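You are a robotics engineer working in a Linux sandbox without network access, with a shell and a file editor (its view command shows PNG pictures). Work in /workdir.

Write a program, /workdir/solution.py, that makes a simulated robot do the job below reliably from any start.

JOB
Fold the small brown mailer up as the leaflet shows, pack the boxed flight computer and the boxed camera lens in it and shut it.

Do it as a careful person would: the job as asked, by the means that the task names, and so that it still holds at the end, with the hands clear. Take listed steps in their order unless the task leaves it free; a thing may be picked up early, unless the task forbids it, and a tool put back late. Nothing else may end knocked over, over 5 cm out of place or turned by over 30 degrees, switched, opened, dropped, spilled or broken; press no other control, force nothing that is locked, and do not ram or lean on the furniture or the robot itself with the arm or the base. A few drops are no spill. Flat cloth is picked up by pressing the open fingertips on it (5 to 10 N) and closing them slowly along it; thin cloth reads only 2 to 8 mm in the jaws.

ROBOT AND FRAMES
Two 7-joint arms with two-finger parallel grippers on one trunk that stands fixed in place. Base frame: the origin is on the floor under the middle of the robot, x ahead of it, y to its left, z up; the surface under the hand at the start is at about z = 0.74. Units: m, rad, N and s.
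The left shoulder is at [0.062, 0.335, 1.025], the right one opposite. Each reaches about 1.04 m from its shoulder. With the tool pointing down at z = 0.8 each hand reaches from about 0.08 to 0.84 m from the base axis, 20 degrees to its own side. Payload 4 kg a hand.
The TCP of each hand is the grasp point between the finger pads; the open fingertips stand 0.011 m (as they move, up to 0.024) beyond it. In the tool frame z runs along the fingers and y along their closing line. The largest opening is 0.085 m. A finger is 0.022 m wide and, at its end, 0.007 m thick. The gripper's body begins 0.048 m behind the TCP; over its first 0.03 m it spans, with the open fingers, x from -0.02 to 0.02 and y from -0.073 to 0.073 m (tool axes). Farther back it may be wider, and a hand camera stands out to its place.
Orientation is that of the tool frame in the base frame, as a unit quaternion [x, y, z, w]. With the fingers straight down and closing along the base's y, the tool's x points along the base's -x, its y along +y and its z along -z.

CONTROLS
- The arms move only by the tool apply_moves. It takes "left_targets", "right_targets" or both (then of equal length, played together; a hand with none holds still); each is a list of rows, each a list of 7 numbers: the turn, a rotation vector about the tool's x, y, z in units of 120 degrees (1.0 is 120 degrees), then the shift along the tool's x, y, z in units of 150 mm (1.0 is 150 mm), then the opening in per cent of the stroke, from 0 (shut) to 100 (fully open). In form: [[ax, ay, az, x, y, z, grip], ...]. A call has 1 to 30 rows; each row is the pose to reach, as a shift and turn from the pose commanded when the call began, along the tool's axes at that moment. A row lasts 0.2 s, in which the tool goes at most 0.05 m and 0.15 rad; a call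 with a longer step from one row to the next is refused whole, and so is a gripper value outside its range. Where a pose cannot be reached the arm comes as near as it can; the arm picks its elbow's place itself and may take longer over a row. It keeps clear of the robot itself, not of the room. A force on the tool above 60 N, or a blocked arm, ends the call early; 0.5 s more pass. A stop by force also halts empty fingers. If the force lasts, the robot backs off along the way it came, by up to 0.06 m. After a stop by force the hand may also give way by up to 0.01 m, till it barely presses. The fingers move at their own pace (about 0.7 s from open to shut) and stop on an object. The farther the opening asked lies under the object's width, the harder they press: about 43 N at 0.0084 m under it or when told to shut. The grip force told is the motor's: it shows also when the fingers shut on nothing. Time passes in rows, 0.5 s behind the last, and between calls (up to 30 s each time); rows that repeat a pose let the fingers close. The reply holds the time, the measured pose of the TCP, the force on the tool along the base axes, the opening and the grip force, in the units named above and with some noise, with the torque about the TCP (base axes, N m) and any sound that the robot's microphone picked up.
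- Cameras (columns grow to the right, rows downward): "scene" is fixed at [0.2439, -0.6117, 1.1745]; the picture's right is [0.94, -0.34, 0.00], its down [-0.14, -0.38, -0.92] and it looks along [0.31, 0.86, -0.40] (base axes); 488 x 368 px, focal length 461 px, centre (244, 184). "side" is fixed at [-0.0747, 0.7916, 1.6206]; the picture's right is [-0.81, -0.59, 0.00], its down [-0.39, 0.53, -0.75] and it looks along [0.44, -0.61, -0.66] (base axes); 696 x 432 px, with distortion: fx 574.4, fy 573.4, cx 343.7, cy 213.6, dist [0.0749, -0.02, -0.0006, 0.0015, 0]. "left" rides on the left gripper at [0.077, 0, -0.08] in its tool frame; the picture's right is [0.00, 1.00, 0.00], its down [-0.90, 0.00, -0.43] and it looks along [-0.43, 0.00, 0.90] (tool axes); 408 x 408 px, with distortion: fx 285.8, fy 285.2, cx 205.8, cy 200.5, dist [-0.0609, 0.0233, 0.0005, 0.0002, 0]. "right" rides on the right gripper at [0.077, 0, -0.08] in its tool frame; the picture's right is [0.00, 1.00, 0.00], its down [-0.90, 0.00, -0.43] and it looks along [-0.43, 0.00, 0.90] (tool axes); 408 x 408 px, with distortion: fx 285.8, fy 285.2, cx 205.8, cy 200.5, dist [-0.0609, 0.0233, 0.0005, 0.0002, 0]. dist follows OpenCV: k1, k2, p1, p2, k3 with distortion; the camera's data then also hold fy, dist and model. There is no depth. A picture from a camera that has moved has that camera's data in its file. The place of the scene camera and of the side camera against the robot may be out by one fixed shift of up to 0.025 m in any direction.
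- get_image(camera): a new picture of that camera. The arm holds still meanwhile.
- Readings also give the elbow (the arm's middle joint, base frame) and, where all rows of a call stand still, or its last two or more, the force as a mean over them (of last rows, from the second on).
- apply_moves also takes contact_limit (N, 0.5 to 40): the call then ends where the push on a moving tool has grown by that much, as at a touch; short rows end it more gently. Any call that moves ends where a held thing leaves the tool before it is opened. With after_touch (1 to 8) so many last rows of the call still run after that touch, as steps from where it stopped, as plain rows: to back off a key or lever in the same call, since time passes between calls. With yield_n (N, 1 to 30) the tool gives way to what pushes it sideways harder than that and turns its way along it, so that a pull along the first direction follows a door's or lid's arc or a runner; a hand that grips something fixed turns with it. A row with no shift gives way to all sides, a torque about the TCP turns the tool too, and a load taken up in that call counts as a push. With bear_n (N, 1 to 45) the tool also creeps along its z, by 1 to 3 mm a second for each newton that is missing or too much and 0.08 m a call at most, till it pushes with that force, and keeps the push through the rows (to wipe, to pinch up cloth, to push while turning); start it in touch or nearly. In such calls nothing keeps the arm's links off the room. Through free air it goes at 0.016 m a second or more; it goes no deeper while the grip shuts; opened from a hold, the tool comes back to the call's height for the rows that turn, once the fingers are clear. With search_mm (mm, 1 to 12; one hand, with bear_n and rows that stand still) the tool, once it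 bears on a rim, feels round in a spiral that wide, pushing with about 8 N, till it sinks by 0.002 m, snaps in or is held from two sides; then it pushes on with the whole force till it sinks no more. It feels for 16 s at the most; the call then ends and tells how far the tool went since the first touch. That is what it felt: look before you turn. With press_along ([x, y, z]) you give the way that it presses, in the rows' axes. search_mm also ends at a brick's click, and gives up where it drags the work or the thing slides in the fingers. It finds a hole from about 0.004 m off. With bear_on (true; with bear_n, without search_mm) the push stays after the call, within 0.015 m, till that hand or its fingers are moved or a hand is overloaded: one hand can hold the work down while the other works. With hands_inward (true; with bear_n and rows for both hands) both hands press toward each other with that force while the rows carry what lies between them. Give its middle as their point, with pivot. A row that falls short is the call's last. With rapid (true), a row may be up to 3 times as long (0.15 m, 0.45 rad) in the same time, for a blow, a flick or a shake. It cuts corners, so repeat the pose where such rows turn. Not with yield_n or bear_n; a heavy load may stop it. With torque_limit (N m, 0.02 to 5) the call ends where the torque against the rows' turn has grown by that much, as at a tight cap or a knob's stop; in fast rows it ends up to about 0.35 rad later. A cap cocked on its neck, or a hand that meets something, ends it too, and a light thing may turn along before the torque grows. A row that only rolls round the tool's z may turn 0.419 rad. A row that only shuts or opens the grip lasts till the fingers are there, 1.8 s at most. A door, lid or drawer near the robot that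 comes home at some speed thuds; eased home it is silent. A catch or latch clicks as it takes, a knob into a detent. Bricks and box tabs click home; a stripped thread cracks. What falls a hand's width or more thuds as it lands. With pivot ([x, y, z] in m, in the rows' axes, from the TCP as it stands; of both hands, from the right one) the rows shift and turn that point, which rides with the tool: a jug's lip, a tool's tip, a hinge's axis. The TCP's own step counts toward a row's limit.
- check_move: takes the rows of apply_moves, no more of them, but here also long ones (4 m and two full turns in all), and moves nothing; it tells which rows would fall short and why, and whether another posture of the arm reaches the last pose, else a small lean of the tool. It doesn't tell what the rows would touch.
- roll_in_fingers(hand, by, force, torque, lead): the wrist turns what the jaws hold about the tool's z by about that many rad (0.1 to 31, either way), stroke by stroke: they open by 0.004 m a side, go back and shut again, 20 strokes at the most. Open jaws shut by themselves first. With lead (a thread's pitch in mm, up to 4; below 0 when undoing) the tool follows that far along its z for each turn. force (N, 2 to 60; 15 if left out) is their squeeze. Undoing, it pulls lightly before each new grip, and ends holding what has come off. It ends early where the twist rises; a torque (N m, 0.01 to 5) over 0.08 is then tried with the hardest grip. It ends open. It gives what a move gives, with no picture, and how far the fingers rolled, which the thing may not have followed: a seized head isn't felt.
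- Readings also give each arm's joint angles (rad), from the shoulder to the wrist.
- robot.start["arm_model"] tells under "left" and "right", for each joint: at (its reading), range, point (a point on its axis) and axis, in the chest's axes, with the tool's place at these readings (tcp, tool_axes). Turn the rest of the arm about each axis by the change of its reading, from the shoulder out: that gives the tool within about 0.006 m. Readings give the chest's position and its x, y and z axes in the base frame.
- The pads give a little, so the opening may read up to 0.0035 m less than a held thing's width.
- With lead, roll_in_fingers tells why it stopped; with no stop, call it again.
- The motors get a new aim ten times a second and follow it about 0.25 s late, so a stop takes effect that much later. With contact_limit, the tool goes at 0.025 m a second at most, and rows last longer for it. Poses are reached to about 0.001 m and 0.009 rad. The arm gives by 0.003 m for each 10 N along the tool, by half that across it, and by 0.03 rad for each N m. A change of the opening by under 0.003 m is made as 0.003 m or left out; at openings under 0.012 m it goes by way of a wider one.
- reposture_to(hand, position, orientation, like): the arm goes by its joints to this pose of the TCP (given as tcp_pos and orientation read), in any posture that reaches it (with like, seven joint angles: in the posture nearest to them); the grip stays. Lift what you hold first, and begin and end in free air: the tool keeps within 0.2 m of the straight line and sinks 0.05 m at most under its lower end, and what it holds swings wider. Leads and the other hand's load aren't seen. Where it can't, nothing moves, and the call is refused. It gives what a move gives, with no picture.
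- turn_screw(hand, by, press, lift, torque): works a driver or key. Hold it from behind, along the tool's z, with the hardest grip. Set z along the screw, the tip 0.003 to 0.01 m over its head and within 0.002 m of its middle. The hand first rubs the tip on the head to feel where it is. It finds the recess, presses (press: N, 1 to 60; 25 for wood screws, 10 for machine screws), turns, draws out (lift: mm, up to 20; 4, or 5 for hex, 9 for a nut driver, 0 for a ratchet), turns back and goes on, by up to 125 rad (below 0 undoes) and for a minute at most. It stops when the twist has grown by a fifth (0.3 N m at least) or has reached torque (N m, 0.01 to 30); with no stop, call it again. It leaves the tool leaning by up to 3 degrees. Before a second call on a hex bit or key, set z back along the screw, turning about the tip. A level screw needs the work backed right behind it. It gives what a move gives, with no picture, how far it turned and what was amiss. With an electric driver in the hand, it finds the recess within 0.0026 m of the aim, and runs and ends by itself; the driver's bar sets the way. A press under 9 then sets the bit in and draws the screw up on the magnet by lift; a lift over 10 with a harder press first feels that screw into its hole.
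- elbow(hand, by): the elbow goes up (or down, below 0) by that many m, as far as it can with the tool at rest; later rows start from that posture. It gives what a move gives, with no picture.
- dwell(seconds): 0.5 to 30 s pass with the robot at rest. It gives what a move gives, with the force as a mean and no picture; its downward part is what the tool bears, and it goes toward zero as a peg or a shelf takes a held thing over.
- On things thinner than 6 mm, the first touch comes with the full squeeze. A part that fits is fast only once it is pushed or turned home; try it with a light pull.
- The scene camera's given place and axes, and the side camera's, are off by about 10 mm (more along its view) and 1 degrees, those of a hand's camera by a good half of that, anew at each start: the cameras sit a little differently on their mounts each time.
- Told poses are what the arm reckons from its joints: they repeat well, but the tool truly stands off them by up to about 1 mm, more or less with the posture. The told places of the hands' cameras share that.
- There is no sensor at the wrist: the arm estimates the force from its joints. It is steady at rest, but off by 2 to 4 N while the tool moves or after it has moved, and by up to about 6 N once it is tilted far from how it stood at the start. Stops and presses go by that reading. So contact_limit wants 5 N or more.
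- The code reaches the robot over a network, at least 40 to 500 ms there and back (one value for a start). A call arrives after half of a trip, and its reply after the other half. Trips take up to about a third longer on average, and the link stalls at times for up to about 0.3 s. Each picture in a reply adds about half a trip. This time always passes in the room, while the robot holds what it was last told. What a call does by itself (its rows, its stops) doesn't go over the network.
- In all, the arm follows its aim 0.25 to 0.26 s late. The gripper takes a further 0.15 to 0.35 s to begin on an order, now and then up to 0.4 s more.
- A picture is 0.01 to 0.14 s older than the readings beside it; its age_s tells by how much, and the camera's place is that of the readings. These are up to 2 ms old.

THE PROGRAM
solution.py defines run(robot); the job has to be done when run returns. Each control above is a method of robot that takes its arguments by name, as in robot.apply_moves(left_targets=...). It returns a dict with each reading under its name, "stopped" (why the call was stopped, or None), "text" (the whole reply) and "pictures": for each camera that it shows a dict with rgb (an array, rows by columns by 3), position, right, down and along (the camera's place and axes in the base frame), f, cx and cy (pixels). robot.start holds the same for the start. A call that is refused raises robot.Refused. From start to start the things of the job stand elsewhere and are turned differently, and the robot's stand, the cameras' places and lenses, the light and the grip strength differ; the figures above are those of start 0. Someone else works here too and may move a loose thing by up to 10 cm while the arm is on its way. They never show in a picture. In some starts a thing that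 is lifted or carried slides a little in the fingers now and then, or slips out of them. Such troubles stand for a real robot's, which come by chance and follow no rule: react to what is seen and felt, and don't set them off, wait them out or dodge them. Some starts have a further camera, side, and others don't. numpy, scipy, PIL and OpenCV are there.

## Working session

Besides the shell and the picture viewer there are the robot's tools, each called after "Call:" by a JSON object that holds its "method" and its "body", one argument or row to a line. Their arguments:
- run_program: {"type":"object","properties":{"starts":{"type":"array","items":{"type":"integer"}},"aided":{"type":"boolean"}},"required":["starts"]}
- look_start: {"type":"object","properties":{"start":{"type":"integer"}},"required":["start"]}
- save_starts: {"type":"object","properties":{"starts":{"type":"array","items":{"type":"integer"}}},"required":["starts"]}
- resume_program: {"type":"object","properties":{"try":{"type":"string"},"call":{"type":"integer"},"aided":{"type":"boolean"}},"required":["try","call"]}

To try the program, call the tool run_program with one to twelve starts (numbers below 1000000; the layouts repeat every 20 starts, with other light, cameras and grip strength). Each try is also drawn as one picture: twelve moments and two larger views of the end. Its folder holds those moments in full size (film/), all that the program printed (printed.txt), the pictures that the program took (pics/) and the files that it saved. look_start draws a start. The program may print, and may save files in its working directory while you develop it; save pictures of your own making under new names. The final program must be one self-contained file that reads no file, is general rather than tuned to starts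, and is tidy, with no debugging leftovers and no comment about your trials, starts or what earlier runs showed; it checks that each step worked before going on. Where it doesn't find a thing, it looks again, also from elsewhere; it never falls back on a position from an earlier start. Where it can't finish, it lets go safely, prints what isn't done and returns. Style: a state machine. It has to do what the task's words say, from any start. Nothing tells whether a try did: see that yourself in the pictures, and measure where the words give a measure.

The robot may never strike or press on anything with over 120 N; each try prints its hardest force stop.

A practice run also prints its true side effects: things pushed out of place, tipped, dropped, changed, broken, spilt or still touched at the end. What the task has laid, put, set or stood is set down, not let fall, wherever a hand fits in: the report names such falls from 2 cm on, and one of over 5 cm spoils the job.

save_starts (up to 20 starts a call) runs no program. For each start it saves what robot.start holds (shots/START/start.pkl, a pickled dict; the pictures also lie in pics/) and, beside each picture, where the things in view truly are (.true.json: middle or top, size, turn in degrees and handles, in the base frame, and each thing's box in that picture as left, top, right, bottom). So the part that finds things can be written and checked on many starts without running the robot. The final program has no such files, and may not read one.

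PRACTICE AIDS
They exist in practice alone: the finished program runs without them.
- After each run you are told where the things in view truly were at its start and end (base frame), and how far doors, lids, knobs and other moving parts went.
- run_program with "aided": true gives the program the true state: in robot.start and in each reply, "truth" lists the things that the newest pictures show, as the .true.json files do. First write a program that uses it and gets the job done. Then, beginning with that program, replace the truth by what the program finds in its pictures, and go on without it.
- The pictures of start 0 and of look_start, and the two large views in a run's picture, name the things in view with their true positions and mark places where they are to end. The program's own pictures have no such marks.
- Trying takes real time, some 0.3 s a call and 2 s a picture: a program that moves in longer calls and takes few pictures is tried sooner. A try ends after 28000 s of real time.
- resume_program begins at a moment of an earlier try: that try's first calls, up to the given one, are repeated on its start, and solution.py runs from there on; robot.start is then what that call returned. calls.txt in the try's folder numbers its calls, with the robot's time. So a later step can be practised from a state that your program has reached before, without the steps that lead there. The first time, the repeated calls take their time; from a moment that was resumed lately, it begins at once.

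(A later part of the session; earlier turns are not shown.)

```bash
cd /workdir; ls; ls src dev; cat mk.sh; wc -l src/* dev/*.py; cat src/a_head.py src/b_motion.py
```

```text
__pycache__
dev
mk.sh
pics
runs
shots
solution.py
src
start0
summ.py
dev:
armmodel.py
exp1.py
exp2.py
exp3.py
exp4.py
exp5.py
exp6.py
exp7.py
geo.py
harness.py
lib0.py
lib1.py
mock.py
ortho.py
real.py
show.py

src:
a_head.py
b_motion.py
d_skills.py
#!/bin/bash
# usage: mk.sh "lambda d:..., lambda d:..."
cd /workdir; cat src/a_head.py src/b_motion.py src/d_skills.py dev/armmodel.py dev/real.py > solution.py; echo "STEPS=[$1]" >> solution.py; python3 -m py_compile solution.py
   46 src/a_head.py
  233 src/b_motion.py
  210 src/d_skills.py
    1 dev/armmodel.py
   19 dev/exp1.py
   29 dev/exp2.py
   31 dev/exp3.py
   27 dev/exp4.py
   28 dev/exp5.py
   43 dev/exp6.py
   34 dev/exp7.py
   18 dev/geo.py
   65 dev/harness.py
   59 dev/lib0.py
   94 dev/lib1.py
  174 dev/mock.py
   23 dev/ortho.py
   40 dev/real.py
   15 dev/show.py
 1189 total
"""Folds the mailer, packs the two boxed parts in it and shuts it.

Lengths are in mm and angles in degrees unless noted; heights count from the table top.
The mailer's frame has its origin in the middle of the floor panel, u toward the lid and v to
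the left.  Motions are written for the left hand and mirrored for the right one.
"""
import cv2
import numpy as np
from scipy.spatial.transform import Rotation

LEFT, RIGHT = 1, -1
HAND = {LEFT: "left", RIGHT: "right"}
TABLE_Z = 740.0
STROKE = 85.0
PARK = (430.0, 330.0, 260.0)


class StepFailed(Exception):
    """A step did not have the effect that it should have."""


def sin(degrees):
    return np.sin(np.radians(degrees))


def cos(degrees):
    return np.cos(np.radians(degrees))


def wrap(degrees, period=360.0):
    return (degrees + period / 2) % period - period / 2


def turned(degrees, xy):
    """The plane vector(s) xy turned counter-clockwise."""
    return np.asarray(xy, float) @ np.array([[cos(degrees), sin(degrees)], [-sin(degrees), cos(degrees)]])


def rotation(vector_degrees):
    return cv2.Rodrigues(np.radians(np.asarray(vector_degrees, float)))[0]


def rotation_vector(matrix):
    return Rotation.from_matrix(matrix).as_rotvec()


# ---------------------------------------------------------------- arms and hands
#
# A "key" is a hand pose as nine numbers: x, y, z of a chosen point at the fingertips; the
# compass bearing of the hand's camera; the wrist's lean toward x and toward y; the opening;
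# and the place of that chosen point along the tool's x and y.

def fingertip_reach(opening):
    """How far the fingertips stand beyond the TCP."""
    return np.sqrt(57.5 ** 2 - (opening / 2 - 5.7) ** 2) - 33.2


def tool_pose(key):
    """TCP position (m) and tool axes of a key."""
    x, y, z, bearing, lean_x, lean_y, opening, at_x, at_y = key
    upright = np.array([[cos(bearing), sin(bearing), 0], [sin(bearing), -cos(bearing), 0], [0, 0, -1]])
    axes = rotation([-lean_y, lean_x, 0]) @ upright
    return ([x, y, z + TABLE_Z] - axes @ [at_x, at_y, fingertip_reach(opening)]) / 1000, axes


def moved(key, shift=(0, 0, 0), opening=None):
    key = key.copy()
    key[:3] += shift
    if opening is not None:
        key[6] = opening
    return key


def raised(key, height):
    return moved(key, (0, 0, max(0.0, height - key[2])))


def subdivided(start, keys, step, turn=0.12):
    """Keys from start on, no farther apart than step (mm) and turn (rad)."""
    out = []
    for key in keys:
        (p0, r0), (p1, r1) = tool_pose(start), tool_pose(key)
        swing = np.radians(np.linalg.norm(key[3:6] - start[3:6]))
        way = max(1000 * np.linalg.norm(p1 - p0), np.linalg.norm(key[:3] - start[:3]))
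        n = int(max(1, np.ceil(way / step - 1e-6), np.ceil(swing / turn)))
        out += [start + (key - start) * i / n for i in range(1, n + 1)]
        start = key
    return out


class Arm:
    """Kinematics of one arm, used to pick postures that keep its joints off their ends."""

    def __init__(self, model, chest, side):
        self.side = side
        self.at = np.array(model["at"])
        self.axes = np.array(model["axis"]) / np.linalg.norm(model["axis"], axis=1)[:, None]
        self.points = np.array(model["point"]) + chest
        self.low, self.high = np.array(model["range"]).T
        self.tcp = np.array(model["tcp"]) + chest
        self.tool = Rotation.from_matrix(np.array(model["tool_axes"]).T).as_matrix()

    def forward(self, q):
        """TCP, tool axes, joint points and joint axes for a batch of postures."""
        frame, origin = np.tile(np.eye(3), (len(q), 1, 1)), np.zeros((len(q), 3))
        points, axes = [], []
        for axis, point, angle in zip(self.axes, self.points, (q - self.at).T[:, :, None, None]):
            points.append(frame @ point + origin)
            axes.append(frame @ axis)
            k = np.cross(np.eye(3), axis)
            frame = frame @ (np.eye(3) + np.sin(angle) * k + (1 - np.cos(angle)) * k @ k)
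            origin = points[-1] - frame @ point
        return frame @ self.tcp + origin, frame @ self.tool, np.stack(points, 1), np.stack(axes, 1)

    def reach(self, q, key, rounds):
        """The postures q moved to the key by the least joint motion, and how awkward each is."""
        position, orientation = tool_pose(key)
        for _ in range(rounds):
            tcp, tool, points, axes = self.forward(q)
            miss = np.hstack([position - tcp, 0.3 * rotation_vector(orientation @ tool.transpose(0, 2, 1))])
            jacobian = np.concatenate([np.cross(axes, tcp[:, None] - points), 0.3 * axes], 2)
            normal = jacobian.transpose(0, 2, 1) @ jacobian + 1e-4 * np.eye(6)
            step = (jacobian @ np.linalg.solve(normal, miss[..., None]))[..., 0]
            q = np.clip(q + step / np.maximum(1, abs(step).max(1, keepdims=True) / 0.5), self.low, self.high)
        room = np.minimum(q - self.low, self.high - q)
        elbow = points[:, 3]
        cost = (np.exp(-room / 0.15).sum(1) * 3 + np.exp(-(q[:, 5] / 0.3) ** 2) + 0.1 * q[:, 2] ** 2
                + 8 * np.maximum(0, 0.17 - self.side * elbow[:, 1]) + 8 * np.maximum(0, 1.15 - elbow[:, 2]))
        return q, cost + 300 * np.maximum(0, np.linalg.norm(miss, axis=1) - 0.003)

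    def follow(self, q, start, keys):
        """The postures q at the end of the keys, and the worst awkwardness on the way."""
        worst = np.zeros(len(q))
        for key in subdivided(start, keys, 50, 0.2):
            q, cost = self.reach(q, key, 3)
            worst = np.maximum(worst, cost)
        return q, worst

    def postures(self, keys):
        """Postures at the first key, led by the one from which the others are followed most easily."""
        seeds = np.array([[0.5, 0.5, swivel, 1.7, roll, bend, spin] for swivel in (-0.9, -0.45, 0, 0.45, 0.9)
                          for roll in (-2.2, -1, 0, 1, 2.2) for bend in (-1.1, 1.1) for spin in (-1.8, 0, 1.8)])
        q, cost = self.reach(seeds, keys[0], 20)
        worst = np.maximum(cost, self.follow(q, keys[0], keys[1:])[1])
        order = worst.argsort()
        return q[order], worst[order]


class Hands:
    """Moves the hands through keys and keeps track of what they were last told."""

    def __init__(self, robot):
        self.robot = robot
        self.reading = robot.start
        chest = np.array(robot.start["chest position"])
        self.arm = {side: Arm(robot.start["arm_model"][name], chest, side) for side, name in HAND.items()}
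        self.key = {side: self.measured_key(side) for side in HAND}
        self.aim = {side: self.pose(side) for side in HAND}
        self.clear_z = 230.0

    def read(self, side, what):
        return np.array(self.reading[f"{HAND[side]}_{what}"], float)

    def opening(self, side):
        return 1000 * float(self.read(side, "grip_width"))

    def pose(self, side):
        return self.read(side, "tcp_pos"), Rotation.from_quat(self.read(side, "orientation")).as_matrix()

    def measured_key(self, side):
        axes = self.pose(side)[1]
        wrist = -axes[:, 2]
        lean = wrist[:2] / max(np.linalg.norm(wrist[:2]), 1e-9) * np.degrees(np.arccos(np.clip(wrist[2], -1, 1)))
        camera = rotation([lean[1], -lean[0], 0]) @ axes[:, 0]
        bearing = wrap(np.degrees(np.arctan2(camera[1], camera[0])) + 40 * side) - 40 * side
        opening = np.clip(self.opening(side), 0, STROKE)
        tip = 1000 * self.read(side, "tcp_pos") + axes[:, 2] * fingertip_reach(opening) - [0, 0, TABLE_Z]
        return np.array([*tip, bearing, *lean, opening, 0, 0])

    def lag(self, side):
        """Where the hand is, less where it was sent."""
        return 1000 * (self.read(side, "tcp_pos") - tool_pose(self.key[side])[0])

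    def settle(self, side):
        """Takes the hand's measured place for the commanded one; exact when it bears no load."""
        self.key[side] = moved(self.key[side], self.lag(side))
        self.aim[side] = self.read(side, "tcp_pos"), self.aim[side][1]

    def rows(self, side, keys):
        p0, r0 = self.aim[side]
        return [[*rotation_vector(r0.T @ r) / np.radians(120), *r0.T @ (p - p0) / 0.15, 100 * key[6] / STROKE]
                for key, (p, r) in zip(keys, map(tool_pose, keys))]

    def call(self, plan, **options):
        """One call with the keys that the plan gives for each hand; tells how many of them are left."""
        self.reading = self.robot.apply_moves(**{HAND[side] + "_targets": self.rows(side, keys) for side, keys in plan.items()},
                                              **options)
        whole = not self.reading["stopped"] and "out of reach" not in self.reading["text"]
        for side, keys in plan.items():
            if whole:
                self.key[side], self.aim[side], left = keys[-1], tool_pose(keys[-1]), 0
            else:
                p0, r0 = self.aim[side] = self.pose(side)
                nearest = int(np.argmin([np.linalg.norm(p - p0) + 0.1 * np.linalg.norm(r - r0) for p, r in map(tool_pose, keys)]))
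                self.key[side], left = keys[nearest], len(keys) - nearest
                self.settle(side)
        return left

    def send(self, side, keys, **options):
        """Plays up to 30 keys, and takes them up again where the fingers have merely lost touch."""
        for _ in range(12):
            left = self.call({side: keys}, **options)
            if not left or (self.reading["stopped"] and "contact_limit" in options):
                return
            if "left the tool" not in str(self.reading["stopped"]):
                break
            self.note(side, "left the tool", left, len(keys))
            keys = keys[-left:]
        raise StepFailed(f"the {HAND[side]} hand was held up")

    def move(self, side, *keys, step=40.0):
        """Goes through the keys, by at most step mm in each row."""
        self.play(side, subdivided(self.key[side], keys, step))

    def play(self, side, rows):
        for first in range(0, len(rows), 30):
            self.send(side, rows[first:first + 30])

    def shift(self, side, shift, step=40.0):
        self.move(side, moved(self.key[side], shift), step=step)

    def set_opening(self, side, opening):
        self.send(side, [moved(self.key[side], opening=opening)] * 2)

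    def touch(self, side, shift, force=6):
        """Moves by shift at most, and tells whether it stopped at something."""
        self.send(side, subdivided(self.key[side], [moved(self.key[side], shift)], 3)[:30], contact_limit=force)
        return bool(self.reading["stopped"])

    def bear(self, side, force, direction, rows=None, stay=False):
        """Pushes in a direction of the base frame, standing still or going through rows."""
        along = tool_pose(self.key[side])[1].T @ direction
        self.send(side, rows or [self.key[side]] * 4, bear_n=force, press_along=list(along), **({"bear_on": True} if stay else {}))
        self.settle(side)

    def park(self, side):
        """Takes the hand up and over to its own side."""
        here = self.key[side]
        self.move(side, raised(here, self.clear_z), np.array([PARK[0], side * PARK[1], PARK[2], *here[3:]]))

    def approach(self, side, keys):
        """Travels to the first key, arriving in a posture that suits all of them."""
        arm, here = self.arm[side], self.key[side]
        way = [raised(keys[0], self.clear_z), *keys]
        home = np.array([PARK[0], side * PARK[1], PARK[2], *keys[0][3:]])
        postures, costs = arm.postures([home, *way])
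        as_it_is = arm.follow(self.read(side, "joint angles")[None], here, [raised(here, self.clear_z), *way])[1][0]
        if costs[0] > 1 or as_it_is > costs[0] + 0.4: self.note(side, 'approach', round(costs[0], 2), round(as_it_is, 2))
        if as_it_is < costs[0] + 0.4:
            self.move(side, raised(here, self.clear_z), *way[:2])
            return
        self.park(side)
        position, axes = tool_pose(moved(home, opening=here[6]))
        for posture in postures[costs < costs[0] + 1][:6]:
            try:
                self.reading = self.robot.reposture_to(hand=HAND[side], position=list(position), like=list(posture),
                                                       orientation=list(Rotation.from_matrix(axes).as_quat()))
            except self.robot.Refused:
                self.note(side, 'refused', posture.round(1))
                continue
            self.key[side], self.aim[side] = moved(home, opening=here[6]), (position, axes)
            self.move(side, *way[:2])
            return
        raise StepFailed(f"the {HAND[side]} arm found no way into its posture")

    def note(self, *what):
        pass
```

```bash
cd /workdir; cat src/d_skills.py dev/real.py
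```

```text
# ---------------------------------------------------------------- folding

class Folder:
    def key(self, side, u, v, z, bearing=0, lean=(0, 0), opening=0, at=(0, 0)):
        """A key given in the mailer's frame; at is the chosen fingertip point of the upright hand, in u and v."""
        x, y, yaw = self.mailer.place
        bearing, at_u, at_v = side * bearing, at[0], side * at[1]
        return np.array([*(x, y) + turned(yaw, [u, side * v]), z, bearing + yaw, *turned(yaw, [lean[0], side * lean[1]]),
                         opening, at_u * cos(bearing) + at_v * sin(bearing), at_u * sin(bearing) - at_v * cos(bearing)])

    def way(self, side, u, v, z):
        """A direction given in the mailer's frame."""
        return np.array([*turned(self.mailer.place[2], [u, side * v]), z])

    def press_down(self, side, key, force=38, then=()):
        hands = self.hands
        hands.approach(side, [moved(key, (0, 0, 10)), key, *then])
        if not hands.touch(side, (0, 0, -25)):
            raise StepFailed("nothing to press on")
        hands.bear(side, force, (0, 0, -1), stay=True)

    def hold(self, side, u, v, lean):
        self.press_down(side, self.key(side, u, v, 3, bearing=90, lean=(0, lean), at=(0, 11)))

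    def let_go(self, side):
        self.hands.shift(side, (0, 0, 25), step=10)
        self.hands.settle(side)

    def slide(self, x):
        """Slides the blank under a fingertip of each hand toward (x, 0), the lid pointing away from the robot."""
        hands, start = self.hands, np.array(self.mailer.place)
        turn = np.clip(-start[2], -60, 60)
        nearer = np.array([min(x, start[0]), start[1], start[2]])
        end = np.array([x, 0, start[2] + turn])
        end = start + (end - start) * 1.15
        places = [a + (b - a) * t for a, b in ((start, nearer), (nearer, end))
                  for t in np.linspace(0, 1, 2 + int(np.linalg.norm((b - a) * (1, 1, 2)) / 12))[1:]]

        def finger(side, place):
            return np.array([*place[:2] + turned(place[2] - start[2] - turn / 2, (0, 92 * side)), 3, 0, 0, 0, 0, 0, 0])
        for side in HAND:
            hands.approach(side, [moved(finger(side, start), (0, 0, 10)), finger(side, end)])
            if not hands.touch(side, (0, 0, -25)):
                raise StepFailed("nothing to press on")
        for first in range(0, len(places), 28):
            part = places[first:first + 28]
            plan = {side: [finger(side, place) for place in [*part, part[-1], part[-1]]] for side in HAND}
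            hands.call({side: [moved(key, (0, 0, hands.key[side][2] - 3)) for key in keys] for side, keys in plan.items()}, bear_n=12)
            for side in HAND:
                hands.settle(side)
                self.log('slid', side)
        for side in HAND:
            self.let_go(side)
        for side in HAND:
            hands.park(side)

    def crank(self, side, start, inward, radius, then=(), angle=75):
        """Lifts a flat flap by its edge, then lets it spring back to about half the angle."""
        hands = self.hands
        hands.approach(side, [moved(start, -5 * inward + (0, 0, 12)), start, *then])
        if not hands.touch(side, (0, 0, -25)):
            raise StepFailed("no table")
        hands.shift(side, 4 * inward + (0, 0, 0.3))
        hands.bear(side, 12, inward)
        self.log('push', side)

        def arc(a, r=radius):
            return inward * (radius - r * cos(a)) + (0, 0, r * sin(a))
        for a in range(0, angle, 15):
            rows = [moved(hands.key[side], arc(b) - arc(a)) for b in np.linspace(a, a + 15, 11)[1:]]
            hands.bear(side, 12, inward * cos(a + 7) - (0, 0, sin(a + 7)), rows)
            self.log('crank', side)
            if np.linalg.norm(hands.key[side][:3] - rows[-1][:3]) > 9:
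                raise StepFailed("the finger slipped off the flap")
        hands.move(side, moved(start, arc(55, radius + 4)), moved(start, arc(35, radius + 10)), step=6)
        hands.settle(side)
        self.log('released', side)

    @staticmethod
    def catch_path(length):
        """Distances from the hinge and heights by which an upright finger rights a half-raised flap.

        It first rises faster than the flap's edge does, so that friction lifts the edge."""
        return length * np.array([(1.02, 0.08), (0.92, 0.08), (0.76, 0.42), (0.56, 0.66), (0.28, 0.76), (0.03, 0.76)])

    def lift_lid(self, side):
        hands = self.hands

        def far_pad(out, z, opening=STROKE, lean=4):
            return self.key(side, 210.1 + out, 0, z, bearing=90, lean=(lean, 0), opening=opening, at=(opening / 2, 0))

        def pinch(angle, lean, opening=0):
            reach = 159.5
            return self.key(side, 51.4 + reach * cos(angle) - 26 * sin(lean), 0, 1.5 + reach * sin(angle) + 26 * cos(lean),
                            bearing=90, lean=(-lean, 0), opening=opening)
        arc = [pinch(a, np.interp(a, [0, 60], [15, 22])) for a in range(0, 111, 5)]
        hands.clear_z = 100
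        self.hold(-side, 165, 40, 38)
        self.crank(side, far_pad(53.9, 0), self.way(side, -1, 0, 0), 53.9, arc)
        hands.move(side, *[far_pad(*p) for p in self.catch_path(53.9)], step=4)
        self.log('righted', side)
        hands.move(side, far_pad(1.5, 27, 50, 0), far_pad(1.5, 27, 8, 0), step=3)
        hands.move(side, pinch(0, 0, 8))
        hands.set_opening(side, 0)
        self.log('pinched', side)
        self.let_go(-side)
        self.press_down(-side, self.key(-side, -40, 78, 3, bearing=-180, lean=(18, 42), at=(11, 6.5)))
        for i in range(0, len(arc), 6):
            hands.move(side, *arc[i:i + 6], step=8)
            self.log('rise', side)
        hands.move(side, *arc[:11:-1], pinch(56, 20), step=15)
        hands.set_opening(side, 40)
        self.log('open', side)
        hands.shift(side, self.way(side, -15, 0, 45))
        hands.clear_z = 200
        self.let_go(-side)
        hands.park(side)
        hands.park(-side)

    def fold_front_wall(self, side):
        hands = self.hands
        hands.clear_z = 200
        self.press_down(-side, self.key(-side, 28, 32, 3, lean=(0, 30), at=(0, 6.5)))

        def finger(out, z, v=28):
            return self.key(side, -51.4 - out, v, z, at=(11, 0))

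        def behind(angle, radius=46):
            return finger(radius * cos(angle) + 1.5 * sin(angle), 1.5 + radius * sin(angle) - 1.5 * cos(angle))
        sweep = [behind(a) for a in np.linspace(94, 158, 12)]
        self.crank(side, finger(59.3, 0, -24), self.way(side, 1, 0, 0), 59.3, sweep)
        hands.move(side, finger(62, 35), *[finger(*p) for p in self.catch_path(59.3)[:1]])
        hands.move(side, *[finger(*p) for p in self.catch_path(59.3)], *sweep, step=4)
        self.log('over', side)
        hands.move(side, *sweep[::-3], behind(65, 54), behind(60, 75), step=10)
        self.log('back', side)
        hands.park(side)
        self.let_go(-side)

    def fold_back_wall(self, side):
        hands = self.hands
        hands.clear_z = 200
        self.hold(-side, -15, 128, 40)

        def finger(angle, radius, below=0, v=-40):
            return self.key(side, 51.4 + radius * cos(angle) + 1.5 * sin(angle), v,
                            radius * sin(angle) - 1.5 * cos(angle) + 1.5 - below, lean=(0, 20), at=(-11, 0))
        rise = [finger(a, 160, np.interp(a, [43, 85], [26, 14])) for a in range(43, 91, 5)]
        over = [finger(a, 145) for a in range(95, 131, 5)]
        press = [finger(a, 48) for a in range(130, 159, 4)]
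        hands.approach(side, [moved(rise[0], self.way(side, 22, 0, 0)), *rise, *over, *press])
        for part in (rise, over, press):
            hands.move(side, *part, step=8)
            self.log('rise', side)
        hands.move(side, *press[::-2], *over[::-2], *rise[:3:-2], finger(55, 175), step=15)
        self.log('back', side)
        hands.clear_z = 230
        hands.park(side)
        self.let_go(-side)
        hands.park(-side)

    def fold_ear(self, side, end):
        """Sweeps an ear of the back (end 1) or front (end -1) wall far round, low down where the wall is stiff."""
        hands = self.hands

        def finger(angle, radius=35, z=12):
            clear = 11 * abs(cos(angle)) + 4.6 * abs(sin(angle)) + 1.5
            return self.key(side, end * (53.5 - radius * sin(angle) + clear * cos(angle)),
                            84.8 + radius * cos(angle) + clear * sin(angle), z, bearing=-180,
                            lean=(-end * np.interp(angle, [20, 90], [-4, 12]), 45))
        sweep = [finger(a) for a in np.linspace(-30, 153, 24)]
        start = moved(sweep[0], self.way(side, 22 * end, 38, 0))
        sweep[0] = moved(sweep[0], self.way(side, 22 * end, 0, 0))
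        hands.approach(side, [start, *sweep])
        for i in range(0, len(sweep), 8):
            hands.move(side, *sweep[i:i + 8], step=8)
            self.log('ear', side)
        hands.move(side, *sweep[:12:-2], finger(60, 40), finger(35, 50, 20), step=15)
        self.log('back', side)

    def roll_side_wall(self, side):
        hands = self.hands

        def outer_pad(out, z):
            return self.key(side, 0, 154 + out, z, bearing=-180, lean=(0, 4), opening=STROKE, at=(0, STROKE / 2))

        def inner_tip(v, z, lean=0, opening=0):
            return self.key(side, 0, v, z, bearing=-180, lean=(0, lean), opening=opening, at=(0, -6.5 - opening / 2))

        def on_flap(angle, bend=66):
            v, z = (88.1, 1.5) + turned(angle, (65.7, 1) + turned(bend, (39, -1.5)))
            return inner_tip(v, z, np.interp(angle, [0, 55], [56, 14]))
        catch = [inner_tip(225, 30, 56), on_flap(0, 45), on_flap(0, 55)]
        rise = [on_flap(a) for a in range(0, 91, 6)]
        tuck_in = [inner_tip(47, 82, 14, 56), inner_tip(42, 62, 14, 54), inner_tip(40, 48, 6, 46), inner_tip(41, 32, 0, 43),
                   inner_tip(53, 22, 0, 30), inner_tip(65, 20, 0, 18), inner_tip(74, 20, 0, 8.5)]
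        self.crank(side, outer_pad(59.1, 0), self.way(side, 0, -1, 0), 59.1, [*catch, *rise, *tuck_in])
        hands.shift(side, self.way(side, 0, 10, 45))
        hands.move(side, moved(catch[0], (0, 0, 45)), catch[0])
        hands.move(side, *catch, step=5)
        self.log('caught', side)
        for i in range(0, len(rise), 6):
            hands.move(side, *rise[i:i + 6], step=6)
            self.log('rise', side)
        for key in tuck_in:
            hands.move(side, key, step=3)
            self.log('in', side)
        hands.set_opening(side, 30)
        hands.shift(side, (0, 0, 60))
        self.log('out', side)


# ======== dev wrapper (truth)
import pickle
class Truth:
    def __init__(s,robot): s.r=robot; s.T={}; s.n=0
    def take(s,cam='scene'):
        o=s.r.get_image(camera=cam); s.n+=1; now={}
        for t in o.get('truth') or []: now[t['name'].replace('small brown mailer','').strip()]=t
        s.T.update(now); s.now=now
        s.ang=dict(sorted((''.join(w[0] for w in n.split()),t['now']) for n,t in now.items() if 'now' in t))
        return o
    def pose(s):
        t=s.T['']; c=np.array(t['centre'])*1000; yaw=t['yaw']+90
        if 'left outer wall' in s.now and 'right outer wall' in s.now:
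            d=np.array(s.T['left outer wall']['pivot'])-s.T['right outer wall']['pivot']; yaw=np.degrees(np.arctan2(-d[0],d[1]))
        return np.array([c[0],c[1],yaw])
    def update(s): s.take(); s.place=s.pose()
class Dev(Folder):
    cam='scene'
    skip=('push','crank')
    def __init__(s,robot):
        np.set_printoptions(suppress=True,linewidth=200)
        robot.start.setdefault('arm_model',ARM_MODEL); robot.start.setdefault('chest position',[0,0,1.0245])
        s.r=robot; s.hands=Hands(robot); s.mailer=Truth(robot); s.look()
        s.hands.note=lambda sd,*a: print('  ',HAND[sd],*a)
    def look(s): s.mailer.update()
    def log(s,tag,side=None):
        if tag in s.skip: return
        m=s.mailer; m.take(s.cam); t=''
        if side: k=moved(s.hands.key[side],s.hands.lag(side)); x,y,a=m.place; t=f"{np.r_[turned(-a,k[:2]-[x,y]),k[2]].round().astype(int)} F{s.hands.read(side,'force').round().astype(int)} w{s.hands.opening(side):.0f}"
        snd=[l for l in s.hands.reading['text'].split('\n') if 'sound' in l or 'click' in l]
        print(f"{m.n} {tag}",t,'box',(m.pose()-m.place).round().astype(int),f"tilt{m.T['']['tilt']}" if m.T['']['tilt'] else '',' '.join(f'{k}{v:.0f}' for k,v in m.ang.items() if abs(v)>1.5),*snd)
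def run(robot):
    d=Dev(robot)
    try:
        for f in STEPS:
            f(d); d.look()
    except (StepFailed,robot.Refused) as e: print('FAILED',e,d.hands.reading['stopped'])
    d.log('end'); print(d.mailer.place.round(1),'clock',d.hands.reading['clock'])
```

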